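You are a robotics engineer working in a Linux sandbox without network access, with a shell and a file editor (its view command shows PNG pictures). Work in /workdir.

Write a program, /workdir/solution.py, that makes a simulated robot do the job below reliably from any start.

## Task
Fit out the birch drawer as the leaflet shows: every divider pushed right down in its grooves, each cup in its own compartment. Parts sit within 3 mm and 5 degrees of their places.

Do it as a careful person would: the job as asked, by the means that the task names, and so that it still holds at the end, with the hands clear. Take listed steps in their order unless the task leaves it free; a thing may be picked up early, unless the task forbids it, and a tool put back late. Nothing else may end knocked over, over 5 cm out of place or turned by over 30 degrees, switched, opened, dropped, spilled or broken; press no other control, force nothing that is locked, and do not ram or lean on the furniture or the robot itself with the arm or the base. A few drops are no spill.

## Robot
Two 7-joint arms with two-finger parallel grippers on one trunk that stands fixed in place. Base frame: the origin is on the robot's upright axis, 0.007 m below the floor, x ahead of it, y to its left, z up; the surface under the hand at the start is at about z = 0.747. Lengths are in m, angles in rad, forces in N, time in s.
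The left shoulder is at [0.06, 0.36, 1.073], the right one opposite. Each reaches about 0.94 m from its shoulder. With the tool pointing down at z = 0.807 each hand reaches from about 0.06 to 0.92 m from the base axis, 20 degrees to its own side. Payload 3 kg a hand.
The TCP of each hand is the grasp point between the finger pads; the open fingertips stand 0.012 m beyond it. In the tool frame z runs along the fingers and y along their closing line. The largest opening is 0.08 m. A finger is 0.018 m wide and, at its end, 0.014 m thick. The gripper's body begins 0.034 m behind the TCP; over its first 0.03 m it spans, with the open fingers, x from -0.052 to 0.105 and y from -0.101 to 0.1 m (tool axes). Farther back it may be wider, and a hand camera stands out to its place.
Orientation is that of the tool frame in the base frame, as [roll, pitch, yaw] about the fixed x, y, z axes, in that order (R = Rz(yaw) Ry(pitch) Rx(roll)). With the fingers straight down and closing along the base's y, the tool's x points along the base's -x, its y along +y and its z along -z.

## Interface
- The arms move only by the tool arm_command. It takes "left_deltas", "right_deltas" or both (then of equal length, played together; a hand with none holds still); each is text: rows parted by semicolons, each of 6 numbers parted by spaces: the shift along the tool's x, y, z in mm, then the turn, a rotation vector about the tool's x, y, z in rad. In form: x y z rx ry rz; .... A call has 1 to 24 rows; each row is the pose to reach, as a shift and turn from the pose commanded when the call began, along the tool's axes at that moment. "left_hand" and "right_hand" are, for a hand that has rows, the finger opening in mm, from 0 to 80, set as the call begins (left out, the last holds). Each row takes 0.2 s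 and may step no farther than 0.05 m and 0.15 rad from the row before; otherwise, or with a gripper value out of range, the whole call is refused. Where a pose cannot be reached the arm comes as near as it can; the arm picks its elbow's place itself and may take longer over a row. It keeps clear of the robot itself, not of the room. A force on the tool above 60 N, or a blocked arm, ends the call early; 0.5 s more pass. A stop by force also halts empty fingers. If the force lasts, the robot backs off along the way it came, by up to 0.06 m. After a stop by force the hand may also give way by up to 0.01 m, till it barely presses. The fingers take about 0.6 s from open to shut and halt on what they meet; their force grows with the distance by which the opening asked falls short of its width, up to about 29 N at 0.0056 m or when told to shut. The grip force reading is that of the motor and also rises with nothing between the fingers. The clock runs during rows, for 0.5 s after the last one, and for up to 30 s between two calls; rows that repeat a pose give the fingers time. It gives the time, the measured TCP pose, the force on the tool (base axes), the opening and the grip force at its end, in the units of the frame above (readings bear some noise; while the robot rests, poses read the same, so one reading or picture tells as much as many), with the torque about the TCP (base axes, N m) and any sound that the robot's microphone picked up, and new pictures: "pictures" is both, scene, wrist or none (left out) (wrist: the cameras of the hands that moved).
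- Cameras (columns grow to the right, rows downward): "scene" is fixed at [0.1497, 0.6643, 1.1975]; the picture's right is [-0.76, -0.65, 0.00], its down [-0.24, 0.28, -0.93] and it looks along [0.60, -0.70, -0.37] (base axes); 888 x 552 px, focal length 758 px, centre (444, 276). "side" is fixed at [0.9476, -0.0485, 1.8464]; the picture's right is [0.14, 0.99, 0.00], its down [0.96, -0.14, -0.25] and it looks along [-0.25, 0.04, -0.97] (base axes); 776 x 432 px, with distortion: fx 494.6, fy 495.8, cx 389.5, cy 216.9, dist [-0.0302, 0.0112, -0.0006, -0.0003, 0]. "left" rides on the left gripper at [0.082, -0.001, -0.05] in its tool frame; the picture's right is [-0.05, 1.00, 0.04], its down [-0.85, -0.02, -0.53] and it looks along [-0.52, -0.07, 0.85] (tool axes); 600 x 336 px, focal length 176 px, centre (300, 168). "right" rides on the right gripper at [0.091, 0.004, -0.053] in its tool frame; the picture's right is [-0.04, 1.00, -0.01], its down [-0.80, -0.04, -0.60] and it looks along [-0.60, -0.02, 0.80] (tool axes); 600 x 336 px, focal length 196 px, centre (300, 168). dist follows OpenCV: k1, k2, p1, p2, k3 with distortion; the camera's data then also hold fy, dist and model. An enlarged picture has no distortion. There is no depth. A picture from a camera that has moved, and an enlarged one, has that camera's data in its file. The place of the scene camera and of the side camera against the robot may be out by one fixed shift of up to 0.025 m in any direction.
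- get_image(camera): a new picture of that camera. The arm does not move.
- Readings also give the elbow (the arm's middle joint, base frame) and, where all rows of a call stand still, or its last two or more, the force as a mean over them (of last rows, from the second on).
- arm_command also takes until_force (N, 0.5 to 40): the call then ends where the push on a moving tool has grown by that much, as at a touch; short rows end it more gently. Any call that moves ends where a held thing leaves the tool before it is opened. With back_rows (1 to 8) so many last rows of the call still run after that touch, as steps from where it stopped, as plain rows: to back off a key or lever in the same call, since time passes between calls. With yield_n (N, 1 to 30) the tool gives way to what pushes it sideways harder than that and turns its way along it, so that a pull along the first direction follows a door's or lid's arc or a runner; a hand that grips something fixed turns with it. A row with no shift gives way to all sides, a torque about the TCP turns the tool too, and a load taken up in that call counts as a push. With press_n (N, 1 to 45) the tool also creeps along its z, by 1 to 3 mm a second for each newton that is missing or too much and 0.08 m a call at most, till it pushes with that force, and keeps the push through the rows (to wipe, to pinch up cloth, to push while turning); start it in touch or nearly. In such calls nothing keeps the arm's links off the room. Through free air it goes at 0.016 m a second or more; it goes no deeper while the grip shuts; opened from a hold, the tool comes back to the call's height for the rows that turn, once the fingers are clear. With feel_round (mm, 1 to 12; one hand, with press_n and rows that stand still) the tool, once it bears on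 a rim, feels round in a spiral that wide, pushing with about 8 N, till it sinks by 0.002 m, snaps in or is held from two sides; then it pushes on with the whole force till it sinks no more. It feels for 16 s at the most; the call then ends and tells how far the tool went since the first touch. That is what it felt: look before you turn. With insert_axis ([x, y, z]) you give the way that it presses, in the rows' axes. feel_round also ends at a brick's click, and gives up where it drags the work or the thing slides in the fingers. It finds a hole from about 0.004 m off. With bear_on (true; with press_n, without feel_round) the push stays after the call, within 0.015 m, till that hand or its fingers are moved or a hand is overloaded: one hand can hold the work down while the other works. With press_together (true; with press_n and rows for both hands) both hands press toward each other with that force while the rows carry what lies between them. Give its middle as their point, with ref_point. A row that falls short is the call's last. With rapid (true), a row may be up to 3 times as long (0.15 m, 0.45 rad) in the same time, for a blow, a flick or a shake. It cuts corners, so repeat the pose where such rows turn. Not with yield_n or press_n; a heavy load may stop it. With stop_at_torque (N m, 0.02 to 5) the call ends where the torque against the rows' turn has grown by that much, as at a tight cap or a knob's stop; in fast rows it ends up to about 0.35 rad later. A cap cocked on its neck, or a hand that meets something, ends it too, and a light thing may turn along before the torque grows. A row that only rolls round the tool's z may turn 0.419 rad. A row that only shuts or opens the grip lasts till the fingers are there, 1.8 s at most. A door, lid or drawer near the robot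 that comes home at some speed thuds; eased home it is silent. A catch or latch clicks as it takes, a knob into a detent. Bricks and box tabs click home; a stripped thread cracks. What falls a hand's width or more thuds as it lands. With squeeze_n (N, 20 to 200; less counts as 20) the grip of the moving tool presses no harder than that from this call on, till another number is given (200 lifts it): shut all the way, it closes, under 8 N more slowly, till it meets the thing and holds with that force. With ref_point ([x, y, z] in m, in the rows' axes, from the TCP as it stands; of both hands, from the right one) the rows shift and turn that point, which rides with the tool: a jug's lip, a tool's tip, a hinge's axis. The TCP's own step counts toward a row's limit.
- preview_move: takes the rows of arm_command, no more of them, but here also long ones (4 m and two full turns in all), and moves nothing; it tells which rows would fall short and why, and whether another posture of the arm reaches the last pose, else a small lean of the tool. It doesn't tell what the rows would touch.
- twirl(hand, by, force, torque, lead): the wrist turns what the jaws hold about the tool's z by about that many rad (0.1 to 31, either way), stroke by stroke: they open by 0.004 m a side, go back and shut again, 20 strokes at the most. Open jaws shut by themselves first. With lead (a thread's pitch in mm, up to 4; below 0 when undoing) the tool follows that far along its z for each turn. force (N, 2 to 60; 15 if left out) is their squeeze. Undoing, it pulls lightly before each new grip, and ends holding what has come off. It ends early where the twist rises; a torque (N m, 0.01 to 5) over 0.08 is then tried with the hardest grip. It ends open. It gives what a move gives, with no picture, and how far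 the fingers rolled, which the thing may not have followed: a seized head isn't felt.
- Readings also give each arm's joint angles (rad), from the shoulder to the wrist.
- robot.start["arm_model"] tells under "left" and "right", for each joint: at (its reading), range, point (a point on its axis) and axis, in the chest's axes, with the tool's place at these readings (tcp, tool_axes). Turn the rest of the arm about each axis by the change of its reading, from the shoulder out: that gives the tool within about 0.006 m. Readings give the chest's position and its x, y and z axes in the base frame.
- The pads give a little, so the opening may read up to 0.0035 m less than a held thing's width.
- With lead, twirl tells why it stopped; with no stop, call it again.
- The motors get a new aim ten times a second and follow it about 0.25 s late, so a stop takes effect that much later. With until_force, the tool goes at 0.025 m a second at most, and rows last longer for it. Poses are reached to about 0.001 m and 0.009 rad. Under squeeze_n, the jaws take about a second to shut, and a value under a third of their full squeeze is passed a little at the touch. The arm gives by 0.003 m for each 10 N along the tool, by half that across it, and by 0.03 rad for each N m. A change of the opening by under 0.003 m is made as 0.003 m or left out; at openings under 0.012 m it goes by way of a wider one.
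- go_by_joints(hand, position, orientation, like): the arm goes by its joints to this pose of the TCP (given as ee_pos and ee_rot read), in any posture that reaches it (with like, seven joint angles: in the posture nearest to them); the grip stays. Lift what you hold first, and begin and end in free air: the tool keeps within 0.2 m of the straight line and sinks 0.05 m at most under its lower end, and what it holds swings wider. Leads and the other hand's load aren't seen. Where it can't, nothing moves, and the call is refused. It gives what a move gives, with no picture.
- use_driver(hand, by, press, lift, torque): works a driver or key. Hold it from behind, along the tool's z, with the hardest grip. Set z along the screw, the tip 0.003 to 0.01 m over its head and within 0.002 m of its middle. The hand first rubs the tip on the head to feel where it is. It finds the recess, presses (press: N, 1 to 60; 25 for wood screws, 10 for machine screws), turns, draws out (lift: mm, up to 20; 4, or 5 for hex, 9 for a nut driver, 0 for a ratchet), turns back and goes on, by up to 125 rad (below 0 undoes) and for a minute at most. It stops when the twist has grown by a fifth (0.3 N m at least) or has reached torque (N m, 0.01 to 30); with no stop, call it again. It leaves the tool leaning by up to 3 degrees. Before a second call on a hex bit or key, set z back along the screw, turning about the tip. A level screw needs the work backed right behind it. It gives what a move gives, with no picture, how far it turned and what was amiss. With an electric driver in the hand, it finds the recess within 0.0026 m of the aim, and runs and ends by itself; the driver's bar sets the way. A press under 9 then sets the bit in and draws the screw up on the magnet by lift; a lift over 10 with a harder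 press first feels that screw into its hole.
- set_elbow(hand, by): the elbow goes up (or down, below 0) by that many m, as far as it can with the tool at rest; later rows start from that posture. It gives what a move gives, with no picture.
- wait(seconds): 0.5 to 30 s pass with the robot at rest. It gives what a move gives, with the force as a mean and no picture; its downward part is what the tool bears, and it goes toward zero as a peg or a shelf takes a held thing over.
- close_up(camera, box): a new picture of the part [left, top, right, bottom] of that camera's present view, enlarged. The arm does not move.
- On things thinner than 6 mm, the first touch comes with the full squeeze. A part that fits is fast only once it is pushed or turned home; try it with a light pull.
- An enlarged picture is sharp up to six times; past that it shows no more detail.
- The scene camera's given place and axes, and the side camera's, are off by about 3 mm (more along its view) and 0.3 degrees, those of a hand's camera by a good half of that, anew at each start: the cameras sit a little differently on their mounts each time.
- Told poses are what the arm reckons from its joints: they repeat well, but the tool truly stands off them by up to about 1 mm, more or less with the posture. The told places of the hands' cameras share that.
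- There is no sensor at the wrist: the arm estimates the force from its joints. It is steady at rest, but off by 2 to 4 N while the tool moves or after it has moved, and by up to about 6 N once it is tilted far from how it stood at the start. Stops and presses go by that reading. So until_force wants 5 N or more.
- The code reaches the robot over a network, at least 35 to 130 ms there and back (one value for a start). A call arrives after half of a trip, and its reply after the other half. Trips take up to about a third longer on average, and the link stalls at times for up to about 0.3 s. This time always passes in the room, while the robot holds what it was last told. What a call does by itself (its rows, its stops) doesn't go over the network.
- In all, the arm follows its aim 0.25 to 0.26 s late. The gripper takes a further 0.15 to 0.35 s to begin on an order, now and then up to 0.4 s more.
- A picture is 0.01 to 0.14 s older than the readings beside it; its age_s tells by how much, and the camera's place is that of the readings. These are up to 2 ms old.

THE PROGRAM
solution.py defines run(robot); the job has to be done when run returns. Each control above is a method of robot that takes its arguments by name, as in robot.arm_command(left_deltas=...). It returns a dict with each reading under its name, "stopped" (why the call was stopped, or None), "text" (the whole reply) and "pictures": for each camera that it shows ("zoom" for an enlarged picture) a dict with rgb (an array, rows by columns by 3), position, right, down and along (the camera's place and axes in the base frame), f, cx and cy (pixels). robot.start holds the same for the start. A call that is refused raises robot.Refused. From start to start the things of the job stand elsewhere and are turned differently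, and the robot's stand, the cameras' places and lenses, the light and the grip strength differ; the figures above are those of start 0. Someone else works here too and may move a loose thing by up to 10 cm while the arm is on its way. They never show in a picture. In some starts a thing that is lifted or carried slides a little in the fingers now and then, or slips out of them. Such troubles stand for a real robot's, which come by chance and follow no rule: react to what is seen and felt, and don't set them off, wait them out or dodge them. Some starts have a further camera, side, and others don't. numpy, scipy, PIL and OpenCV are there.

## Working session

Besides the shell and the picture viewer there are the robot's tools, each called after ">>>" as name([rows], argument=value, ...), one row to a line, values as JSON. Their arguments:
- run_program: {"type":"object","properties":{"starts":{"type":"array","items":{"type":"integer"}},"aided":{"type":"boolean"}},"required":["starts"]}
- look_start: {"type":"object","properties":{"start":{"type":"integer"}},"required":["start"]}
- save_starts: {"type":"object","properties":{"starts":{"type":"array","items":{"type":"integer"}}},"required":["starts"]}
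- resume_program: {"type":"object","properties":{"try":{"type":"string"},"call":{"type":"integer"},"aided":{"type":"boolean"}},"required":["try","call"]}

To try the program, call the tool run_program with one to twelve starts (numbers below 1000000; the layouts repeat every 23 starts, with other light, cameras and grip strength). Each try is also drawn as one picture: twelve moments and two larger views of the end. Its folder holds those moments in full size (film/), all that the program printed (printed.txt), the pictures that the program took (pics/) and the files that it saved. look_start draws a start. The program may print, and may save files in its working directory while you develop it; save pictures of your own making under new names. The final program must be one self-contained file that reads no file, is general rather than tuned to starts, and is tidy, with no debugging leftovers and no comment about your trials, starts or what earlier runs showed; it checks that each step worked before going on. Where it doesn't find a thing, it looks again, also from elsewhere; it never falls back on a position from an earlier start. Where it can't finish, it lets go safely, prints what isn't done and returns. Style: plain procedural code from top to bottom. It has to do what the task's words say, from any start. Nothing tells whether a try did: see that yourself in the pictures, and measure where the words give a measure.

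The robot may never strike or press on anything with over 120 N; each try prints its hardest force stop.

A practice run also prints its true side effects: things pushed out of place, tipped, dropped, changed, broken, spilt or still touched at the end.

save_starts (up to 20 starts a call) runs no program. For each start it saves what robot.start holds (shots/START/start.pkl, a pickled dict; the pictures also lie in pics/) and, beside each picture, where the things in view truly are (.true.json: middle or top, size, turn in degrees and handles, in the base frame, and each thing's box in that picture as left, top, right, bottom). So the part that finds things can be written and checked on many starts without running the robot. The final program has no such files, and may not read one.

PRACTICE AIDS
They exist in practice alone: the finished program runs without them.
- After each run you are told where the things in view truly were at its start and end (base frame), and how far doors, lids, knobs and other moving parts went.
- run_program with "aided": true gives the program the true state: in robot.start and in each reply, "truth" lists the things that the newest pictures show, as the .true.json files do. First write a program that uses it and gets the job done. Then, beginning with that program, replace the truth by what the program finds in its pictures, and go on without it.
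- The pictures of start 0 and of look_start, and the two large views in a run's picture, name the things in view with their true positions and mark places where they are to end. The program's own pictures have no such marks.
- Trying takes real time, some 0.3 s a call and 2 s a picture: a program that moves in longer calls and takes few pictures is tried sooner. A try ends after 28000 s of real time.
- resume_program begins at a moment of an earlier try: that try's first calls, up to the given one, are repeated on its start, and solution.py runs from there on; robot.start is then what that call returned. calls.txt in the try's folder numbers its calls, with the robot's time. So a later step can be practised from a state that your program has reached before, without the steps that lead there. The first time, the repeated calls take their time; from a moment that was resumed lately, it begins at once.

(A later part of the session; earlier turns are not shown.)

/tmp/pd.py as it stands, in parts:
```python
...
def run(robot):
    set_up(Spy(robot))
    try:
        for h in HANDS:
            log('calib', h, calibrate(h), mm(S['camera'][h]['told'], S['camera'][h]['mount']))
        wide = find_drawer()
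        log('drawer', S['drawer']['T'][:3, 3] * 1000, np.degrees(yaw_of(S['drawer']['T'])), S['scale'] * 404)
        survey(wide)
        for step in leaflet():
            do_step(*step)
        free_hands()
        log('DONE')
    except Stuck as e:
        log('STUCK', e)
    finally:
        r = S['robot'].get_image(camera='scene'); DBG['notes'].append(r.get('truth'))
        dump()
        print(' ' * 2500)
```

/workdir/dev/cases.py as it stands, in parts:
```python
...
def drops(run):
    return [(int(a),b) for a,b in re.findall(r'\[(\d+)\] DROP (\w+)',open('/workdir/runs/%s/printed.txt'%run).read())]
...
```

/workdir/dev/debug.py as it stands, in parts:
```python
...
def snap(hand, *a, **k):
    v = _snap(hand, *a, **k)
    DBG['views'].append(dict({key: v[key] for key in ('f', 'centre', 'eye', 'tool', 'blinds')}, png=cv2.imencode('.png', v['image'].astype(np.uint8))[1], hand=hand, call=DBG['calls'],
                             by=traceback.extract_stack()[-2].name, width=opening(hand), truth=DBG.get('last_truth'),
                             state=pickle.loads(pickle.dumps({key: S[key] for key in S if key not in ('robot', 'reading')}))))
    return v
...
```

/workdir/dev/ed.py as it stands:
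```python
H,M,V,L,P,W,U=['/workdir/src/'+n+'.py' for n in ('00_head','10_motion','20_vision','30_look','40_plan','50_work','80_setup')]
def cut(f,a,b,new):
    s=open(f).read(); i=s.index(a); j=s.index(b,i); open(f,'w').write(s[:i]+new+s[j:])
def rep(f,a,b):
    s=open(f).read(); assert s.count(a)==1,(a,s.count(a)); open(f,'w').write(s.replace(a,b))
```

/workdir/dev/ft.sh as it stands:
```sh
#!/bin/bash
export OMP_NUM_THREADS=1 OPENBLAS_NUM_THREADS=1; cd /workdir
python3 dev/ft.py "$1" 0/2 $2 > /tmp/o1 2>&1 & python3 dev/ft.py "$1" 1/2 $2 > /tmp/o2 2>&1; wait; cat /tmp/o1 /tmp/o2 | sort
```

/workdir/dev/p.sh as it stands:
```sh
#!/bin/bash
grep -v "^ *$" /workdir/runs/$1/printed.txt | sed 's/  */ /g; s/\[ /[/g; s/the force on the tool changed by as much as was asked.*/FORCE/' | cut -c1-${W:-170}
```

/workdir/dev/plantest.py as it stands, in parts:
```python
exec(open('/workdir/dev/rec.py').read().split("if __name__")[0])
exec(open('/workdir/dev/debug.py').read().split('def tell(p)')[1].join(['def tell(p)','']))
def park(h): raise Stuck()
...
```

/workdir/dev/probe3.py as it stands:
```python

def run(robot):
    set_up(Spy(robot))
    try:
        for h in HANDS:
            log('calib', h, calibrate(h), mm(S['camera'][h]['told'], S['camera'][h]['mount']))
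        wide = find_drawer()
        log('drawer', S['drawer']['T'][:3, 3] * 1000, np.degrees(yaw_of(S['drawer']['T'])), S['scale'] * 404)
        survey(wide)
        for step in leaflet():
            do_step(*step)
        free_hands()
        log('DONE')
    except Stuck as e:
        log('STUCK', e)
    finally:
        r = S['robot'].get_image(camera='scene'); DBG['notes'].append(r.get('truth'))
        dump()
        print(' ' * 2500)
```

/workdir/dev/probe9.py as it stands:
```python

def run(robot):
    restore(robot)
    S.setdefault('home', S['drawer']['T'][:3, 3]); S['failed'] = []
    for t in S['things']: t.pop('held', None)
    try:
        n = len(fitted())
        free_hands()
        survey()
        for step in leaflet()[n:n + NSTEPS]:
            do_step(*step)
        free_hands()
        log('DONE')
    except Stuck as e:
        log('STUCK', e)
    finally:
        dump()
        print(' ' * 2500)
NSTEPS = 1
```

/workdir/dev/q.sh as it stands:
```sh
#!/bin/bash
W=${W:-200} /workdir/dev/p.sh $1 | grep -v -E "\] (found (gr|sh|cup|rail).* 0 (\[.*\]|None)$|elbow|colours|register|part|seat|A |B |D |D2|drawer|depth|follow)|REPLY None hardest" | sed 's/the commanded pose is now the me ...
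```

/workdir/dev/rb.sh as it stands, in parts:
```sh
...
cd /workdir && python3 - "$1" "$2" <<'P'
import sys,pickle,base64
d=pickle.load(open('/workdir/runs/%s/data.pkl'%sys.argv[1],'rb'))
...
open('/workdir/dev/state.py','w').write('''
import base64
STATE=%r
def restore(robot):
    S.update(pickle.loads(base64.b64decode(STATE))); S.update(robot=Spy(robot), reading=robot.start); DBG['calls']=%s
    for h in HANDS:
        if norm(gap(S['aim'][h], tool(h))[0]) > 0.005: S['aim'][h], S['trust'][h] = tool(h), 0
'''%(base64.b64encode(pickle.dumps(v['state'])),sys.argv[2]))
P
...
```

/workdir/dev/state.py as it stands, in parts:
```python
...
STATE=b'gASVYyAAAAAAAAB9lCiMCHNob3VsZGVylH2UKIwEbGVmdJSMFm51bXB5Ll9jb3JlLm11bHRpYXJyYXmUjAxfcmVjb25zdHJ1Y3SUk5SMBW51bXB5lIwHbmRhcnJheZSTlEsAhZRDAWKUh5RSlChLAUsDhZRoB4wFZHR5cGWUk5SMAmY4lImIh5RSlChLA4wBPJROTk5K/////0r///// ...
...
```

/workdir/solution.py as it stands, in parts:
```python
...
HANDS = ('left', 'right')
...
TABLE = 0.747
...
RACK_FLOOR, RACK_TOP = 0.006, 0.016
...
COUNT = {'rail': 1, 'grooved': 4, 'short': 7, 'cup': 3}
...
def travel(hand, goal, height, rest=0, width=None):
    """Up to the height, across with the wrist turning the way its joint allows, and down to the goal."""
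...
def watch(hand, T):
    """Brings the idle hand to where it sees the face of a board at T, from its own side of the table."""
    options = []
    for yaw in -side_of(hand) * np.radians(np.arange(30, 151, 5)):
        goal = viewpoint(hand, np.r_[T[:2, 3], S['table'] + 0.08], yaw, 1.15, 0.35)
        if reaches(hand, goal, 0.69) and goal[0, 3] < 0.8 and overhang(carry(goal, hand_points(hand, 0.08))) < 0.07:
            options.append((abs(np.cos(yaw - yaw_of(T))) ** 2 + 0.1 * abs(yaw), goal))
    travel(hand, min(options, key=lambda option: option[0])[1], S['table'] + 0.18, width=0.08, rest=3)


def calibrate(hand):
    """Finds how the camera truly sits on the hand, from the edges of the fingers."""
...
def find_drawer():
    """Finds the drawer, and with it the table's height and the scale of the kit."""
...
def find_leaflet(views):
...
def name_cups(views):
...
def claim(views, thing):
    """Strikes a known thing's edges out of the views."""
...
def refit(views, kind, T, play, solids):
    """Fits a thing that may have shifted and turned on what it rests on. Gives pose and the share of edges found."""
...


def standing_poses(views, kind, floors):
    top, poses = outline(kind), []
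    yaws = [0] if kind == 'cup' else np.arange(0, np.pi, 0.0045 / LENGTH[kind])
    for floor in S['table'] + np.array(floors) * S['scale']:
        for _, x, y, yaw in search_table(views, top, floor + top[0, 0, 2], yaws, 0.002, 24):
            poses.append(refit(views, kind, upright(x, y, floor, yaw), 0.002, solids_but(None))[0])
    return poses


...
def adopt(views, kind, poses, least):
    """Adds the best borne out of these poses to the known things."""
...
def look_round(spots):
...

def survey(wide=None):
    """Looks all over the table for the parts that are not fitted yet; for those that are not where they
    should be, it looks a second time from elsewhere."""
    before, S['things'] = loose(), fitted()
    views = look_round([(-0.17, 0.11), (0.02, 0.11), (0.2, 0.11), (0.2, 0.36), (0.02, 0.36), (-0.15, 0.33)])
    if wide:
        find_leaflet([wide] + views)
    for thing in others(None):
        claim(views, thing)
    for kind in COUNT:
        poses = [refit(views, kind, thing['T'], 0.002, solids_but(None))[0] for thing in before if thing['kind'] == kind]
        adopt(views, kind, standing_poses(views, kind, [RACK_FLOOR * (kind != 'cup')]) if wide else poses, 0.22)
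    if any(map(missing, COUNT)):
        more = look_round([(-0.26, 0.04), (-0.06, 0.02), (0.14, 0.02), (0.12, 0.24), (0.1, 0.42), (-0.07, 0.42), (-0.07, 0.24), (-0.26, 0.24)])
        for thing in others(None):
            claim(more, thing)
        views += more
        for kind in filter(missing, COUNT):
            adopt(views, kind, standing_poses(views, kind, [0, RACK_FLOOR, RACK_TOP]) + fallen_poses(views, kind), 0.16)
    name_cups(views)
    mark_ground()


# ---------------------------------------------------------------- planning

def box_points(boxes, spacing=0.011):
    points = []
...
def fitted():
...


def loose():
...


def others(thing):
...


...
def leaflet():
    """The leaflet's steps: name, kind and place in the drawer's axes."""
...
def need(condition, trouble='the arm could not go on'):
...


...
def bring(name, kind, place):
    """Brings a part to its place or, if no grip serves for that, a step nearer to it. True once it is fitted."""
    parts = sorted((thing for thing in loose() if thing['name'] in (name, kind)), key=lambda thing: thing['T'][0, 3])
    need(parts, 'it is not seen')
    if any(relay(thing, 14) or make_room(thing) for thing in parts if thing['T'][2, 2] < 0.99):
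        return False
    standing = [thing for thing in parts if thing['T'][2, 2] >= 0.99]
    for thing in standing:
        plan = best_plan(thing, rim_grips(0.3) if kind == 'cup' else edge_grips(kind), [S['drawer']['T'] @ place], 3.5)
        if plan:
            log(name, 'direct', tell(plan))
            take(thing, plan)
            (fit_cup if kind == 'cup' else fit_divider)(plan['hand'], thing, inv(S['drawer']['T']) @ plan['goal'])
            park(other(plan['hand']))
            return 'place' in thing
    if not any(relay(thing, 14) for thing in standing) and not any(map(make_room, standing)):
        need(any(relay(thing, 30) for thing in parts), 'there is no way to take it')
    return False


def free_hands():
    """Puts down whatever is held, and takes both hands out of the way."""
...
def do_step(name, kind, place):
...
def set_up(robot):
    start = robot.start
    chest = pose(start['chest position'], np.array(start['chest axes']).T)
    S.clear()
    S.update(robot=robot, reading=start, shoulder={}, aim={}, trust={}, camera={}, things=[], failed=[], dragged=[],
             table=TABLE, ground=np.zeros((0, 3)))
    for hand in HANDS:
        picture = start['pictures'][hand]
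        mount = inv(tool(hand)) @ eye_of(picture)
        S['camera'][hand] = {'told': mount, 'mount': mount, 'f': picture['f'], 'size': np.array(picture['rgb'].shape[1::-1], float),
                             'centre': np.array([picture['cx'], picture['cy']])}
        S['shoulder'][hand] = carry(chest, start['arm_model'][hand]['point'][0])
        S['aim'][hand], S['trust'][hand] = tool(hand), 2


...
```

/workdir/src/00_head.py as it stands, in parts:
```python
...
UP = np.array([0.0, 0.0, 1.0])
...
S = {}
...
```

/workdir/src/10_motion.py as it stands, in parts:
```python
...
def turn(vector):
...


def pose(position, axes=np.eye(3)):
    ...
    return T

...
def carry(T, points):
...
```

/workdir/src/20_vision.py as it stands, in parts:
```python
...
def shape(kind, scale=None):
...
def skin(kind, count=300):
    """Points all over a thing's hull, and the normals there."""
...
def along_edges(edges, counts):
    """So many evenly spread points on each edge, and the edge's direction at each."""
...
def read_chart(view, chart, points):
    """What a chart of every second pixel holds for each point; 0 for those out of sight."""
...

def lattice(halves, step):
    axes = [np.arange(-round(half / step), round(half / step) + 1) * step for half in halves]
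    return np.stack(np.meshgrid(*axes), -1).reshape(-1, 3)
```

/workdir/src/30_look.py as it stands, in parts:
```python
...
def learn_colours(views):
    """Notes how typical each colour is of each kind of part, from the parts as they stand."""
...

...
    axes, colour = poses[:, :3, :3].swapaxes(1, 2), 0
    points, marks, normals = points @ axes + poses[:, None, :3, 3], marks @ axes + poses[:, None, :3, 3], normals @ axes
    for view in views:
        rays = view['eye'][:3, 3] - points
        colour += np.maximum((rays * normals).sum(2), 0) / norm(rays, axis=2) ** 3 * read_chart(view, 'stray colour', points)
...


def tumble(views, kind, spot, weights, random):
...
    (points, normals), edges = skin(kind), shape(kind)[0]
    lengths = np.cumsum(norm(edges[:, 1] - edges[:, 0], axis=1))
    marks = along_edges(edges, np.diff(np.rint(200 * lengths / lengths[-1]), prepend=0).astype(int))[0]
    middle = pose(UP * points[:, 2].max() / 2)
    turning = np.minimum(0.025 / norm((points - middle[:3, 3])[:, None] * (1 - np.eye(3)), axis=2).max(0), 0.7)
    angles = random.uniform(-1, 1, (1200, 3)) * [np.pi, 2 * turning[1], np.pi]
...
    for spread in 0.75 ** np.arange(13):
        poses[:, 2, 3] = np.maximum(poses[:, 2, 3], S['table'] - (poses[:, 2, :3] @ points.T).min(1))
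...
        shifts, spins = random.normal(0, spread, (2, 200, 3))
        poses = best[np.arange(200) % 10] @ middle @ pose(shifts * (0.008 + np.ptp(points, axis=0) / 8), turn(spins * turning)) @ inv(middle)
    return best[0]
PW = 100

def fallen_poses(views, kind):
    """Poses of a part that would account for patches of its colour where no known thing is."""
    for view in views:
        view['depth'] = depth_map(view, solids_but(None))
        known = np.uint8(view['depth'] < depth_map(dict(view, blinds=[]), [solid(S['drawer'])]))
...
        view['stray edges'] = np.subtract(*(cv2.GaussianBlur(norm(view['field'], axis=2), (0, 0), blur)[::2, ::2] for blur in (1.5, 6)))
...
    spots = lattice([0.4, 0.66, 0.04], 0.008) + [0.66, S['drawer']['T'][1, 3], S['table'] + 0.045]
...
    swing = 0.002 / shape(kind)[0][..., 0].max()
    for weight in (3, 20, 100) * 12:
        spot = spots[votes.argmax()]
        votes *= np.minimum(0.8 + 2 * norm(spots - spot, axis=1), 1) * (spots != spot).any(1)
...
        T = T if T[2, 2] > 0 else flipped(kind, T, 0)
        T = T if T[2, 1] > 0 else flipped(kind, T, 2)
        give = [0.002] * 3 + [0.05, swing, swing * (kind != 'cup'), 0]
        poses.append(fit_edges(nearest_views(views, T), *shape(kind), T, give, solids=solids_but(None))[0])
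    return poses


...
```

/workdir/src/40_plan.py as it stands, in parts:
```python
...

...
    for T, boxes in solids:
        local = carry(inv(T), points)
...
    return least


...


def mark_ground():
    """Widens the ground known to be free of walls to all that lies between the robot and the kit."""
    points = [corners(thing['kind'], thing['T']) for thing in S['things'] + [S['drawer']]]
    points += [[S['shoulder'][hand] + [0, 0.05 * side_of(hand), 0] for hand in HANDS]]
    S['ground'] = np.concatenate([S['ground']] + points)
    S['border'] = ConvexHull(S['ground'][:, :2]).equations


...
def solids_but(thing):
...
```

```bash
cd /workdir; cat > /tmp/e.py <<'P'
exec(open('/workdir/dev/ed.py').read())
cut(P,"def clearance(","def mark_ground(",'''def distances(points, solids, most):
    """How far each point keeps from the solids, up to `most`; below 0 inside them."""
    least = np.full(points.shape[:-1], float(most))
    for T, boxes in solids:
        local = carry(inv(T), points)
        near = np.maximum(boxes[:, 0].min(0) - local, local - boxes[:, 1].max(0)).max(-1) < most
        local = local[near][:, None]
        least[near] = np.minimum(least[near], np.maximum(boxes[:, 0] - local, local - boxes[:, 1]).max(2).min(1))
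    return least


def clearance(points, solids, most=0.01):
    return distances(points, solids, most).min()


''')
cut(V,"def cover(","def lattice(",'')
rep(L,"def fallen_poses(",'''def merits(views, points, normals, marks, poses):
    """For each of many poses of a thing: how well its skin covers the stray colour, how well its marks
    lie on the stray edges, and how well it keeps out of the known things."""
    axes, colour = poses[:, :3, :3].swapaxes(1, 2), 0
    points, marks, normals = points @ axes + poses[:, None, :3, 3], marks @ axes + poses[:, None, :3, 3], normals @ axes
    for view in views:
        rays = view['eye'][:3, 3] - points
        colour += np.maximum((rays * normals).sum(2), 0) / norm(rays, axis=2) ** 3 * read_chart(view, 'stray colour', points)
    edges = sum(read_chart(view, 'stray edges', marks) for view in views)
    return np.c_[colour.mean(1), edges.mean(1), (distances(points[:, ::3], solids_but(None), 0) > -0.001).mean(1)]


def tumble(views, kind, spot, weights, random):
    """A random search about a spot, from coarse to fine, for the pose with the most merit."""
    (points, normals), edges = skin(kind), shape(kind)[0]
    lengths = np.cumsum(norm(edges[:, 1] - edges[:, 0], axis=1))
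    marks = along_edges(edges, np.diff(np.rint(200 * lengths / lengths[-1]), prepend=0).astype(int))[0]
    middle = pose(UP * points[:, 2].max() / 2)
    turning = np.minimum(0.025 / norm((points - middle[:3, 3])[:, None] * (1 - np.eye(3)), axis=2).max(0), 0.7)
    angles = random.uniform(-1, 1, (1200, 3)) * [np.pi, 2 * turning[1], np.pi]
    poses = pose(random.normal(spot, [0.003, 0.003, 0.01], (1200, 3)), Rotation.from_euler('ZYX', angles).as_matrix()) @ inv(middle)
    for spread in 0.75 ** np.arange(13):
        poses[:, 2, 3] = np.maximum(poses[:, 2, 3], S['table'] - (poses[:, 2, :3] @ points.T).min(1))
        best = poses[np.argsort(-merits(views, points, normals, marks, poses) @ weights)[:10]]
        shifts, spins = random.normal(0, spread, (2, 200, 3))
        poses = best[np.arange(200) % 10] @ middle @ pose(shifts * (0.008 + np.ptp(points, axis=0) / 8), turn(spins * turning)) @ inv(middle)
    return best[0]
PW = 100

def fallen_poses(''')
rep(L,"[1, weight], random","[1, weight, PW], random")
P
grep -n "clearance(" src/*.py | grep -v "0\.0[0-9]*)\|, 1)" | cut -c1-190; python3 /tmp/e.py; sed -n '/^def fallen_poses/,/^def hollow/p' src/30_look.py
```

```text
src/30_look.py:266:    if clearance(core, solids[:-1]) < 0 or core[:, 0].mean() < NEAREST - 0.06:
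src/40_plan.py:22:def clearance(points, solids, most=None):
src/40_plan.py:167:                if beginning + ending[k] < limit and clearance(carry(stops[k], leaving), around) > 0.0025:
src/50_work.py:82:            if costs[i] < np.inf and clearance(carry(places[i] @ grip, points), solids_but(thing)) > 0.002:
src/50_work.py:146:            if costs[which][i] < np.inf and clearance(np.r_[body, body + shift / 2, body + shift], solids_but(thing)) > 0.003:
def fallen_poses(views, kind):
    """Poses of a part that would account for patches of its colour where no known thing is."""
    for view in views:
        view['depth'] = depth_map(view, solids_but(None))
        known = np.uint8(view['depth'] < depth_map(dict(view, blinds=[]), [solid(S['drawer'])]))
        gain = 2 * S['typical'][kind][hues(view, view['smooth'][::2, ::2])] ** 0.5 - 1
        view['stray edges'] = np.subtract(*(cv2.GaussianBlur(norm(view['field'], axis=2), (0, 0), blur)[::2, ::2] for blur in (1.5, 6)))
        view['stray colour'] = cv2.GaussianBlur(np.minimum(gain, 1 - cv2.dilate(known, np.ones((3, 3), np.uint8))), (0, 0), 0.7)
    spots = lattice([0.4, 0.66, 0.04], 0.008) + [0.66, S['drawer']['T'][1, 3], S['table'] + 0.045]
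    votes, random, poses = sum(read_chart(view, 'stray colour', spots) for view in views), np.random.default_rng(len(S['failed'])), []
    swing = 0.002 / shape(kind)[0][..., 0].max()
    for weight in (3, 20, 100) * 12:
        spot = spots[votes.argmax()]
        votes *= np.minimum(0.8 + 2 * norm(spots - spot, axis=1), 1) * (spots != spot).any(1)
        T = tumble(nearest_views(views, pose(spot), 8), kind, spot, [1, weight, PW], random)
        T = T if T[2, 2] > 0 else flipped(kind, T, 0)
        T = T if T[2, 1] > 0 else flipped(kind, T, 2)
        give = [0.002] * 3 + [0.05, swing, swing * (kind != 'cup'), 0]
        poses.append(fit_edges(nearest_views(views, T), *shape(kind), T, give, solids=solids_but(None))[0])
    return poses


def hollowness(views, T):
```

```bash
cd /workdir; cat > /tmp/e.py <<'P'
exec(open('/workdir/dev/ed.py').read())
rep(P,'''def clearance(points, solids, most=0.01):
    return distances(points, solids, most).min()
''','''def clearance(points, solids, most=None):
    """How far the points keep from the solids: up to `most` or else their height over the table."""
    return distances(points, solids, most or points[:, 2].min() - S['table']).min()
''')
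P
python3 /tmp/e.py; dev/ft.sh "0" 138_182;  dev/ft.sh "0" "14[01]_[48]3"
```

```text
138_182  grooved  ev 0.33 err   1.1 tilt  -0 good  3 near 0.00 far 0.20 69s
140_431  grooved  ev 0.38 err   1.1 tilt  -0 good  9 near 0.05 far 0.21 72s
141_83   rail     ev 0.16 err   8.9 tilt -15 good  4 near 0.16 far 0.13 67s
```

```bash
cd /workdir; cat > /tmp/e.py <<'P'
exec(open('/workdir/dev/ed.py').read())
rep(L,"PW = 100\n","\n"); rep(L,"[1, weight, PW]","[1, weight, 100]")
s=open(L).read(); s=s[:s.index("def survey(")]+'''def survey(wide=None):
    """Looks all over the table for the parts that are not fitted yet; for those that do not stand where they
    should, it looks a second time from elsewhere. The first survey is given a wide view."""
    before, S['things'] = loose(), fitted()
    views = look_round([(-0.17, 0.11), (0.02, 0.11), (0.2, 0.11), (0.2, 0.36), (0.02, 0.36), (-0.15, 0.33)])
    if wide:
        find_leaflet([wide] + views)
    for thing in others(None):
        claim(views, thing)
    known = {kind: [refit(views, kind, thing['T'], 0.002, solids_but(None))[0] for thing in before if thing['kind'] == kind] for kind in COUNT}
    for kind in COUNT:
        poses = standing_poses(views, kind, [RACK_FLOOR * (kind != 'cup')]) if wide else known[kind]
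        adopt(views, kind, filter(stands, poses), 0.22)
    if wide:
        learn_colours(views)
    if any(map(missing, COUNT)):
        more = look_round([(-0.26, 0.04), (-0.06, 0.02), (0.14, 0.02), (0.12, 0.24), (0.1, 0.42), (-0.07, 0.42), (-0.07, 0.24), (-0.26, 0.24)])
        for thing in others(None):
            claim(more, thing)
        views += more
        for kind in filter(missing, COUNT):
            poses = known[kind] + standing_poses(views, kind, [0, RACK_FLOOR])
            adopt(views, kind, poses + (fallen_poses(views, kind) if kind in S['typical'] else []), 0.18)
    name_cups(views)
    mark_ground()
'''
s=s.replace("def standing_poses(","def stands(T):\n    return T[2, 2] > 0.99\n\n\ndef standing_poses(")
open(L,'w').write(s)
rep(W,"for thing in parts if thing['T'][2, 2] < 0.99)","for thing in parts if not stands(thing['T']))")
rep(W,"if thing['T'][2, 2] >= 0.99]","if stands(thing['T'])]")
rep(L,"    travel(hand, min(options,","    need(options, 'the idle hand cannot look on')\n    travel(hand, min(options,")
rep(L,"votes, random, poses = sum(read_chart(view, 'stray colour', spots) for view in views), np.random.default_rng(len(S['failed'])), []","votes, poses = sum(read_chart(view, 'stray colour', spots) for view in views), []")
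rep(L,"[1, weight, 100], random)","[1, weight, 100], S['random'])")
rep(U,"table=TABLE,","table=TABLE, random=np.random.default_rng(0),")
P
python3 /tmp/e.py
cat > dev/run.py <<'P'


def run(robot):
    set_up(robot)
    steps = None
    try:
        for hand in HANDS:
            calibrate(hand)
        survey(find_drawer())
        steps = leaflet()
        while steps:
            do_step(*steps[0])
            del steps[0]
    except (Stuck, robot.Refused) as trouble:
        print('Stopped: %s. Not done: %s.' % (trouble, ', '.join(step[0] for step in steps) if steps else 'every step'))
    free_hands()
P
sed -i 's/for step in leaflet():/for step in leaflet()[:NSTEPS]:/' dev/probe3.py; echo "NSTEPS = 15" >> dev/probe3.py
sed -i "s/S\['failed'\] = \[\]/S['failed'] = []; S['dragged'] = []/" dev/probe9.py
cat > dev/bd.sh <<'P'
#!/bin/bash
# bd.sh "settings" : build with deliberate drops
cd /workdir; (cat dev/drops.py dev/probe3.py; echo "$1") > /tmp/pd.py; dev/build.sh /tmp/pd.py
P
chmod +x dev/bd.sh
python3 - <<'P'
s=open('/workdir/dev/debug.py').read()
s=s.replace("state=pickle.loads(pickle.dumps({key: S[key] for key in S if key not in ('robot', 'reading')}))))","state=dict(pickle.loads(pickle.dumps({key: S[key] for key in S if key not in ('robot', 'reading', 'typical')})), typical=S['typical'])))")
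open('/workdir/dev/debug.py','w').write(s)
s=open('/workdir/dev/rb.sh').read()
s=s.replace("import sys,pickle,base64","import sys,pickle,base64,zlib").replace("import base64\n","import base64, zlib\n").replace("pickle.loads(base64.b64decode(STATE))","pickle.loads(zlib.decompress(base64.b64decode(STATE)))").replace("base64.b64encode(pickle.dumps(v['state']))","base64.b64encode(zlib.compress(pickle.dumps(dict(v['state'],typical={k:(x*(x>0.001)).astype('float16').astype('float32') for k,x in v['state']['typical'].items()}))))")
open('/workdir/dev/rb.sh','w').write(s)
P
dev/bd.sh "KINDS, NSTEPS = ['rail', 'grooved'], 5"; tail -3 solution.py
```

```text
        print(' ' * 2500)
NSTEPS = 15
KINDS, NSTEPS = ['rail', 'grooved'], 5
```

>>> run_program(starts=[141,140], aided=true)

```text
start 141: the program ran to its end; ended at 643 s after 341 calls; force stops 0; side effects: none; picture: runs/043_start141/film.png
truly, at the start (base frame, m): birch drawer middle [0.667, -0.056, 0.765], turned 89.0 degrees; long drawer rail middle [0.86, 0.047, 0.763], turned 93.0 degrees; grooved divider middle [0.653, 0.315, 0.763], turned 178.0 degrees; grooved divider middle [0.652, 0.272, 0.763], turned 178.0 degrees; grooved divider middle [0.651, 0.228, 0.763], turned 178.0 degrees; grooved divider middle [0.649, 0.185, 0.763], turned 178.0 degrees; short divider middle [0.531, -0.316, 0.763], turned -92.0 degrees; short divider middle [0.573, -0.31, 0.763], turned -92.0 degrees; short divider middle [0.614, -0.303, 0.763], turned -92.0 degrees; short divider middle [0.653, -0.313, 0.763], turned -92.0 degrees; short divider middle [0.694, -0.315, 0.763], turned -92.0 degrees; short divider middle [0.735, -0.323, 0.763], turned -91.0 degrees; short divider middle [0.775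, -0.318, 0.763], turned -92.0 degrees; white organizer cup middle [0.765, -0.447, 0.766], turned -123.0 degrees; blue organizer cup middle [0.891, -0.329, 0.766], turned 24.0 degrees; red organizer cup middle [0.604, -0.437, 0.766], turned -91.0 degrees
truly, at the end (base frame, m): birch drawer middle [0.668, -0.056, 0.765], turned 89.0 degrees; long drawer rail middle [0.623, -0.055, 0.763], turned 89.0 degrees; grooved divider middle [0.708, 0.057, 0.763], turned 179.0 degrees; grooved divider middle [0.707, -0.019, 0.763], turned 179.0 degrees; grooved divider middle [0.706, -0.094, 0.763], turned 179.0 degrees; grooved divider middle [0.705, -0.169, 0.763], turned 179.0 degrees; short divider middle [0.531, -0.316, 0.763], turned -92.0 degrees; short divider middle [0.573, -0.31, 0.763], turned -92.0 degrees; short divider middle [0.614, -0.303, 0.763], turned -92.0 degrees; short divider middle [0.653, -0.313, 0.763], turned -92.0 degrees; short divider middle [0.694, -0.315, 0.763], turned -92.0 degrees; short divider middle [0.735, -0.323, 0.763], turned -91.0 degrees; short divider middle [0.775, -0.318, 0.763], turned -92.0 degrees; white organizer cup middle [0.765, -0.447, 0.766], turned -123.0 degrees; blue organizer cup middle [0.891, -0.329, 0.766], turned 24.0 degrees; red organizer cup middle [0.604, -0.437, 0.766], turned -91.0 degrees

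start 140: the program ran to its end; ended at 1056 s after 544 calls; force stops 0; side effects: none; picture: runs/043_start140/film.png
truly, at the start (base frame, m): birch drawer middle [0.63, -0.035, 0.775], turned -91.0 degrees; long drawer rail middle [0.873, 0.006, 0.773], turned 88.0 degrees; grooved divider middle [0.705, 0.36, 0.773], turned 155.0 degrees; grooved divider middle [0.686, 0.319, 0.773], turned 155.0 degrees; grooved divider middle [0.668, 0.278, 0.773], turned -25.0 degrees; grooved divider middle [0.649, 0.237, 0.773], turned -25.0 degrees; short divider middle [0.551, -0.33, 0.773], turned -94.0 degrees; short divider middle [0.593, -0.333, 0.773], turned -94.0 degrees; short divider middle [0.634, -0.34, 0.773], turned -94.0 degrees; short divider middle [0.677, -0.338, 0.773], turned -94.0 degrees; short divider middle [0.719, -0.34, 0.773], turned -94.0 degrees; short divider middle [0.761, -0.337, 0.773], turned -94.0 degrees; short divider middle [0.803, -0.346, 0.773], turned -94.0 degrees; white organizer cup middle [0.648, -0.429, 0.775], turned -104.0 degrees; blue organizer cup middle [0.731, -0.498, 0.775], turned 107.0 degrees; red organizer cup middle [0.862, -0.449, 0.775], turned -101.0 degrees
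truly, at the end (base frame, m): birch drawer middle [0.625, -0.037, 0.775], turned -91.0 degrees; long drawer rail middle [0.672, -0.037, 0.773], turned 89.0 degrees; grooved divider middle [0.585, -0.152, 0.773], turned 179.0 degrees; grooved divider middle [0.586, -0.074, 0.773], turned 179.0 degrees; grooved divider middle [0.588, 0.004, 0.773], turned -1.0 degrees; grooved divider middle [0.589, 0.082, 0.773], turned -1.0 degrees; short divider middle [0.551, -0.33, 0.773], turned -94.0 degrees; short divider middle [0.593, -0.333, 0.773], turned -94.0 degrees; short divider middle [0.634, -0.34, 0.773], turned -94.0 degrees; short divider middle [0.677, -0.338, 0.773], turned -94.0 degrees; short divider middle [0.719, -0.34, 0.773], turned -94.0 degrees; short divider middle [0.761, -0.337, 0.773], turned -94.0 degrees; short divider middle [0.803, -0.346, 0.773], turned -94.0 degrees; white organizer cup middle [0.648, -0.429, 0.775], turned -104.0 degrees; blue organizer cup middle [0.731, -0.498, 0.775], turned 107.0 degrees; red organizer cup middle [0.862, -0.449, 0.775], turned -101.0 degrees
```

```bash
cd /workdir; cat > dev/r.sh <<'P'
#!/bin/bash
# recovery story of all starts of a run
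for r in /workdir/runs/$1*; do n=$(basename $r); echo "== $n"; W=400 /workdir/dev/q.sh $n | grep -E "DROP|SETBACK|found|relay|pull|drag|looking again|STUCK|DONE|MISSED|Error|Traceback|may not" | grep -v "could not go on" | sed -E "s/\('birch drawer'[^)]*\),? ?//; s/(long drawer| divider|organizer |; looking again.)//g; s/\.[0-9]+( |\])/\1/g;t;" | cut -c1-${W:-130} | head -${N:-24}; done
P
chmod +x dev/r.sh; sed -i 's/; s\/\\.\[0-9\]+( |\\\])\/\\1\/g;t;//' dev/r.sh; dev/r.sh 043
```

```text
== 043_start140
[37] rail relay right cost 12.3 span 10 [-158.25 0. 40.07] pitch -0.00 roll 0.20
[44] DROP rail [0.87 -0.15 0.85]
[49] SETBACK [(' rail', [0.824, 0.01, 0.749], 87.0, 90)]
[118] found rail 0.52 [846.21 8.26 748.83] -93 89 [-22.21 1.74]
[118] pull 0.08
[135] rail relay right cost 2.9 span 45 [58.09 11.54 22.54] pitch 0.50 roll 0.00
rail: the hand met something
[140] SETBACK [(' rail', [0.824, 0.01, 0.749], 87.0, 90)]
[208] found rail 0.53 [846.19 8.17 748.78] -93 89 [-22.19 1.83]
[208] rail relay right cost 3.3 span 45 [78.12 10.7 22.54] pitch 0.30 roll 0.00
rail: the hand met something
[215] SETBACK [(' rail', [0.824, 0.01, 0.749], 87.0, 90)]
[282] found rail 0.51 [846.13 8.27 748.89] -93 89 [-22.13 1.73]
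[282] rail relay right cost 3.9 span 45 [98.15 10.09 22.54] pitch 0.20 roll 0.00
[399] DROP grooved [0.64 0.21 0.89]
[404] SETBACK [('grooved', [0.688, 0.212, 0.765], -169.0, 90)]
[471] found grooved 0.50 [692.21 189.34 765.08] -169 90 [-4.21 22.66]
[471] grooved relay left cost 1.9 span 45 [-58.09 7.1 22.54] pitch 0.10 roll 0.10
[543] DONE
== 043_start141
[37] rail relay left cost 7.6 span 10 [55.99 0. 38.44] pitch -0.10 roll 0.20
[43] DROP rail [0.86 0.1 0.89]
[48] SETBACK [(' rail', [0.811, 0.028, 0.757], 89.0, 0)]
[120] rail relay left cost 7.3 span 10 [131.28 0. 33.44] pitch -0.00 roll 0.00
[238] DROP grooved [0.63 0.31 0.8 ]
[242] SETBACK [('grooved', [0.661, 0.315, 0.763], 178.0, 0)]
[340] DONE
```

>>> run_program(starts=[161,162,163,164,165,166,167,168,169,170,171,172], aided=true)

```text
start 161: the simulator could not run this start; take another

start 162: the program ran to its end; ended at 934 s after 418 calls; force stops 0; side effects: none; picture: runs/044_start162/film.png
truly, at the start (base frame, m): birch drawer middle [0.692, -0.081, 0.772], turned -101.0 degrees; long drawer rail middle [0.9, -0.135, 0.77], turned 90.0 degrees; grooved divider middle [0.757, 0.333, 0.77], turned 165.0 degrees; grooved divider middle [0.745, 0.286, 0.77], turned 165.0 degrees; grooved divider middle [0.732, 0.239, 0.77], turned 165.0 degrees; grooved divider middle [0.719, 0.193, 0.77], turned 165.0 degrees; short divider middle [0.538, -0.353, 0.77], turned -100.0 degrees; short divider middle [0.585, -0.344, 0.77], turned -101.0 degrees; short divider middle [0.63, -0.353, 0.77], turned -101.0 degrees; short divider middle [0.674, -0.362, 0.77], turned -101.0 degrees; short divider middle [0.718, -0.371, 0.77], turned -101.0 degrees; short divider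 middle [0.759, -0.392, 0.77], turned -101.0 degrees; short divider middle [0.807, -0.388, 0.77], turned -101.0 degrees; white organizer cup middle [0.885, -0.509, 0.773], turned -124.0 degrees; blue organizer cup middle [0.756, -0.498, 0.773], turned -47.0 degrees; red organizer cup middle [0.639, -0.481, 0.773], turned -141.0 degrees
truly, at the end (base frame, m): birch drawer middle [0.691, -0.081, 0.772], turned -100.0 degrees; long drawer rail middle [0.741, -0.091, 0.77], turned 80.0 degrees; grooved divider middle [0.628, -0.199, 0.77], turned 169.0 degrees; grooved divider middle [0.643, -0.116, 0.77], turned 169.0 degrees; grooved divider middle [0.658, -0.033, 0.77], turned 170.0 degrees; grooved divider middle [0.672, 0.049, 0.77], turned 169.0 degrees; short divider middle [0.538, -0.353, 0.77], turned -100.0 degrees; short divider middle [0.585, -0.344, 0.77], turned -101.0 degrees; short divider middle [0.63, -0.353, 0.77], turned -101.0 degrees; short divider middle [0.674, -0.362, 0.77], turned -101.0 degrees; short divider middle [0.718, -0.371, 0.77], turned -101.0 degrees; short divider middle [0.759, -0.392, 0.77], turned -101.0 degrees; short divider middle [0.807, -0.388, 0.77], turned -101.0 degrees; white organizer cup middle [0.885, -0.509, 0.773], turned -124.0 degrees; blue organizer cup middle [0.756, -0.498, 0.773], turned -47.0 degrees; red organizer cup middle [0.639, -0.481, 0.773], turned -141.0 degrees

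start 163: the program ran to its end; ended at 744 s after 353 calls; force stops 0; side effects: none; picture: runs/044_start163/film.png
truly, at the start (base frame, m): birch drawer middle [0.63, -0.035, 0.775], turned -91.0 degrees; long drawer rail middle [0.873, 0.006, 0.773], turned 88.0 degrees; grooved divider middle [0.705, 0.36, 0.773], turned 155.0 degrees; grooved divider middle [0.686, 0.319, 0.773], turned 155.0 degrees; grooved divider middle [0.668, 0.278, 0.773], turned -25.0 degrees; grooved divider middle [0.649, 0.237, 0.773], turned -25.0 degrees; short divider middle [0.551, -0.33, 0.773], turned -94.0 degrees; short divider middle [0.593, -0.333, 0.773], turned -94.0 degrees; short divider middle [0.634, -0.34, 0.773], turned -94.0 degrees; short divider middle [0.677, -0.338, 0.773], turned -94.0 degrees; short divider middle [0.719, -0.34, 0.773], turned -94.0 degrees; short divider middle [0.761, -0.337, 0.773], turned -94.0 degrees; short divider middle [0.803, -0.346, 0.773], turned -94.0 degrees; white organizer cup middle [0.648, -0.429, 0.775], turned -104.0 degrees; blue organizer cup middle [0.731, -0.498, 0.775], turned 107.0 degrees; red organizer cup middle [0.862, -0.449, 0.775], turned -101.0 degrees
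truly, at the end (base frame, m): birch drawer middle [0.625, -0.03, 0.775], turned -90.0 degrees; long drawer rail middle [0.673, -0.031, 0.773], turned -90.0 degrees; grooved divider middle [0.587, -0.147, 0.773], turned 180.0 degrees; grooved divider middle [0.587, -0.069, 0.773], turned 180.0 degrees; grooved divider middle [0.587, 0.009, 0.773], turned 0.0 degrees; grooved divider middle [0.588, 0.087, 0.773], turned 0.0 degrees; short divider middle [0.551, -0.33, 0.773], turned -94.0 degrees; short divider middle [0.593, -0.333, 0.773], turned -94.0 degrees; short divider middle [0.634, -0.34, 0.773], turned -94.0 degrees; short divider middle [0.677, -0.338, 0.773], turned -94.0 degrees; short divider middle [0.719, -0.34, 0.773], turned -94.0 degrees; short divider middle [0.761, -0.337, 0.773], turned -94.0 degrees; short divider middle [0.803, -0.346, 0.773], turned -94.0 degrees; white organizer cup middle [0.648, -0.429, 0.775], turned -104.0 degrees; blue organizer cup middle [0.731, -0.498, 0.775], turned 107.0 degrees; red organizer cup middle [0.862, -0.449, 0.775], turned -101.0 degrees

start 164: the simulator could not run this start; take another

start 165: the simulator could not run this start; take another

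start 166: the simulator could not run this start; take another

start 167: the simulator could not run this start; take another

start 168: the program ran to its end; ended at 793 s after 366 calls; force stops 0; side effects: none; picture: runs/044_start168/film.png
truly, at the start (base frame, m): birch drawer middle [0.644, 0.011, 0.779], turned 100.0 degrees; long drawer rail middle [0.88, -0.02, 0.777], turned 84.0 degrees; grooved divider middle [0.738, 0.433, 0.777], turned 164.0 degrees; grooved divider middle [0.726, 0.392, 0.777], turned 164.0 degrees; grooved divider middle [0.714, 0.35, 0.777], turned 164.0 degrees; grooved divider middle [0.703, 0.308, 0.777], turned 164.0 degrees; short divider middle [0.606, -0.283, 0.777], turned -91.0 degrees; short divider middle [0.646, -0.284, 0.777], turned -91.0 degrees; short divider middle [0.687, -0.284, 0.777], turned -91.0 degrees; short divider middle [0.727, -0.285, 0.777], turned -91.0 degrees; short divider middle [0.767, -0.292, 0.777], turned -93.0 degrees; short divider middle [0.807, -0.286, 0.777], turned -91.0 degrees; short divider middle [0.848, -0.287, 0.777], turned -91.0 degrees; white organizer cup middle [0.783, -0.445, 0.779], turned -82.0 degrees; blue organizer cup middle [0.509, -0.278, 0.779], turned 130.0 degrees; red organizer cup middle [0.92, -0.357, 0.779], turned -57.0 degrees
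truly, at the end (base frame, m): birch drawer middle [0.646, 0.012, 0.779], turned 100.0 degrees; long drawer rail middle [0.601, 0.003, 0.777], turned -80.0 degrees; grooved divider middle [0.663, 0.129, 0.777], turned -169.0 degrees; grooved divider middle [0.677, 0.055, 0.777], turned -169.0 degrees; grooved divider middle [0.69, -0.019, 0.777], turned -169.0 degrees; grooved divider middle [0.704, -0.092, 0.777], turned -169.0 degrees; short divider middle [0.606, -0.283, 0.777], turned -91.0 degrees; short divider middle [0.646, -0.284, 0.777], turned -91.0 degrees; short divider middle [0.687, -0.284, 0.777], turned -91.0 degrees; short divider middle [0.727, -0.285, 0.777], turned -91.0 degrees; short divider middle [0.767, -0.292, 0.777], turned -93.0 degrees; short divider middle [0.807, -0.286, 0.777], turned -91.0 degrees; short divider middle [0.848, -0.287, 0.777], turned -91.0 degrees; white organizer cup middle [0.783, -0.445, 0.779], turned -82.0 degrees; blue organizer cup middle [0.509, -0.278, 0.779], turned 130.0 degrees; red organizer cup middle [0.92, -0.357, 0.779], turned -57.0 degrees

start 169: the simulator could not run this start; take another

start 170: the program ran to its end; ended at 761 s after 364 calls; force stops 0; side effects: none; picture: runs/044_start170/film.png
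truly, at the start (base frame, m): birch drawer middle [0.666, -0.055, 0.777], turned -90.0 degrees; long drawer rail middle [0.878, -0.012, 0.775], turned 94.0 degrees; grooved divider middle [0.679, 0.34, 0.775], turned 142.0 degrees; grooved divider middle [0.65, 0.303, 0.775], turned 142.0 degrees; grooved divider middle [0.621, 0.266, 0.775], turned 142.0 degrees; grooved divider middle [0.592, 0.23, 0.775], turned 142.0 degrees; short divider middle [0.58, -0.34, 0.775], turned -90.0 degrees; short divider middle [0.624, -0.34, 0.775], turned -90.0 degrees; short divider middle [0.668, -0.339, 0.775], turned -90.0 degrees; short divider middle [0.711, -0.339, 0.775], turned -90.0 degrees; short divider middle [0.756, -0.347, 0.775], turned -90.0 degrees; short divider middle [0.798, -0.338, 0.775], turned -90.0 degrees; short divider middle [0.842, -0.338, 0.775], turned -90.0 degrees; white organizer cup middle [0.745, -0.435, 0.778], turned -93.0 degrees; blue organizer cup middle [0.637, -0.476, 0.778], turned -40.0 degrees; red organizer cup middle [0.955, -0.438, 0.778], turned -64.0 degrees
truly, at the end (base frame, m): birch drawer middle [0.662, -0.054, 0.777], turned -90.0 degrees; long drawer rail middle [0.711, -0.053, 0.775], turned 90.0 degrees; grooved divider middle [0.622, -0.175, 0.775], turned -180.0 degrees; grooved divider middle [0.623, -0.094, 0.775], turned -180.0 degrees; grooved divider middle [0.621, -0.013, 0.775], turned 180.0 degrees; grooved divider middle [0.623, 0.068, 0.775], turned -180.0 degrees; short divider middle [0.58, -0.34, 0.775], turned -90.0 degrees; short divider middle [0.624, -0.34, 0.775], turned -90.0 degrees; short divider middle [0.668, -0.339, 0.775], turned -90.0 degrees; short divider middle [0.711, -0.339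, 0.775], turned -90.0 degrees; short divider middle [0.756, -0.347, 0.775], turned -90.0 degrees; short divider middle [0.798, -0.338, 0.775], turned -90.0 degrees; short divider middle [0.842, -0.338, 0.775], turned -90.0 degrees; white organizer cup middle [0.745, -0.435, 0.778], turned -93.0 degrees; blue organizer cup middle [0.637, -0.476, 0.778], turned -40.0 degrees; red organizer cup middle [0.955, -0.438, 0.778], turned -64.0 degrees

start 171: the program ran to its end; ended at 1037 s after 537 calls; force stops 0; side effects: none; picture: runs/044_start171/film.png
truly, at the start (base frame, m): birch drawer middle [0.646, -0.02, 0.763], turned -95.0 degrees; long drawer rail middle [0.874, 0.018, 0.761], turned 95.0 degrees; grooved divider middle [0.713, 0.383, 0.761], turned 179.0 degrees; grooved divider middle [0.712, 0.338, 0.761], turned 179.0 degrees; grooved divider middle [0.711, 0.292, 0.761], turned 179.0 degrees; grooved divider middle [0.71, 0.247, 0.761], turned 179.0 degrees; short divider middle [0.44, -0.302, 0.761], turned -94.0 degrees; short divider middle [0.482, -0.305, 0.761], turned -94.0 degrees; short divider middle [0.524, -0.3, 0.761], turned -93.0 degrees; short divider middle [0.566, -0.31, 0.761], turned -94.0 degrees; short divider middle [0.608, -0.319, 0.761], turned -92.0 degrees; short divider middle [0.651, -0.316, 0.761], turned -94.0 degrees; short divider middle [0.693, -0.318, 0.761], turned -94.0 degrees; white organizer cup middle [0.785, -0.329, 0.764], turned -82.0 degrees; blue organizer cup middle [0.788, -0.404, 0.764], turned -5.0 degrees; red organizer cup middle [0.679, -0.471, 0.764], turned -61.0 degrees
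truly, at the end (base frame, m): birch drawer middle [0.646, -0.02, 0.763], turned -95.0 degrees; long drawer rail middle [0.844, 0.013, 0.745], turned 97.0 degrees; grooved divider middle [0.713, 0.383, 0.761], turned 179.0 degrees; grooved divider middle [0.712, 0.338, 0.761], turned 179.0 degrees; grooved divider middle [0.711, 0.292, 0.761], turned 179.0 degrees; grooved divider middle [0.71, 0.247, 0.761], turned 179.0 degrees; short divider middle [0.44, -0.302, 0.761], turned -94.0 degrees; short divider middle [0.482, -0.305, 0.761], turned -94.0 degrees; short divider middle [0.524, -0.3, 0.761], turned -93.0 degrees; short divider middle [0.566, -0.31, 0.761], turned -94.0 degrees; short divider middle [0.608, -0.319, 0.761], turned -92.0 degrees; short divider middle [0.651, -0.316, 0.761], turned -94.0 degrees; short divider middle [0.693, -0.318, 0.761], turned -94.0 degrees; white organizer cup middle [0.785, -0.329, 0.764], turned -82.0 degrees; blue organizer cup middle [0.788, -0.404, 0.764], turned -5.0 degrees; red organizer cup middle [0.679, -0.471, 0.764], turned -61.0 degrees

start 172: the program ran to its end; ended at 1128 s after 503 calls; force stops 0; side effects: none; picture: runs/044_start172/film.png
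truly, at the start (base frame, m): birch drawer middle [0.706, 0.026, 0.779], turned -96.0 degrees; long drawer rail middle [0.913, 0.08, 0.777], turned 77.0 degrees; grooved divider middle [0.693, 0.471, 0.777], turned 173.0 degrees; grooved divider middle [0.687, 0.424, 0.777], turned 173.0 degrees; grooved divider middle [0.681, 0.376, 0.777], turned 173.0 degrees; grooved divider middle [0.675, 0.329, 0.777], turned 173.0 degrees; short divider middle [0.579, -0.249, 0.777], turned -95.0 degrees; short divider middle [0.622, -0.256, 0.777], turned -94.0 degrees; short divider middle [0.668, -0.257, 0.777], turned -95.0 degrees; short divider middle [0.712, -0.261, 0.777], turned -95.0 degrees; short divider middle [0.757, -0.265, 0.777], turned -95.0 degrees; short divider middle [0.801, -0.28, 0.777], turned -96.0 degrees; short divider middle [0.846, -0.273, 0.777], turned -95.0 degrees; white organizer cup middle [0.868, -0.378, 0.78], turned -92.0 degrees; blue organizer cup middle [0.712, -0.382, 0.78], turned -167.0 degrees; red organizer cup middle [0.632, -0.348, 0.78], turned -102.0 degrees
truly, at the end (base frame, m): birch drawer middle [0.702, 0.026, 0.779], turned -97.0 degrees; long drawer rail middle [0.752, 0.021, 0.777], turned 83.0 degrees; grooved divider middle [0.648, -0.093, 0.777], turned 174.0 degrees; grooved divider middle [0.657, -0.011, 0.778], turned 174.0 degrees; grooved divider middle [0.667, 0.072, 0.777], turned 174.0 degrees; grooved divider middle [0.676, 0.154, 0.777], turned 174.0 degrees; short divider middle [0.579, -0.249, 0.777], turned -95.0 degrees; short divider middle [0.622, -0.256, 0.777], turned -94.0 degrees; short divider middle [0.668, -0.257, 0.777], turned -95.0 degrees; short divider middle [0.712, -0.261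, 0.777], turned -95.0 degrees; short divider middle [0.757, -0.265, 0.777], turned -95.0 degrees; short divider middle [0.801, -0.28, 0.777], turned -96.0 degrees; short divider middle [0.846, -0.273, 0.777], turned -95.0 degrees; white organizer cup middle [0.868, -0.378, 0.78], turned -92.0 degrees; blue organizer cup middle [0.712, -0.382, 0.78], turned -167.0 degrees; red organizer cup middle [0.632, -0.348, 0.78], turned -102.0 degrees
```

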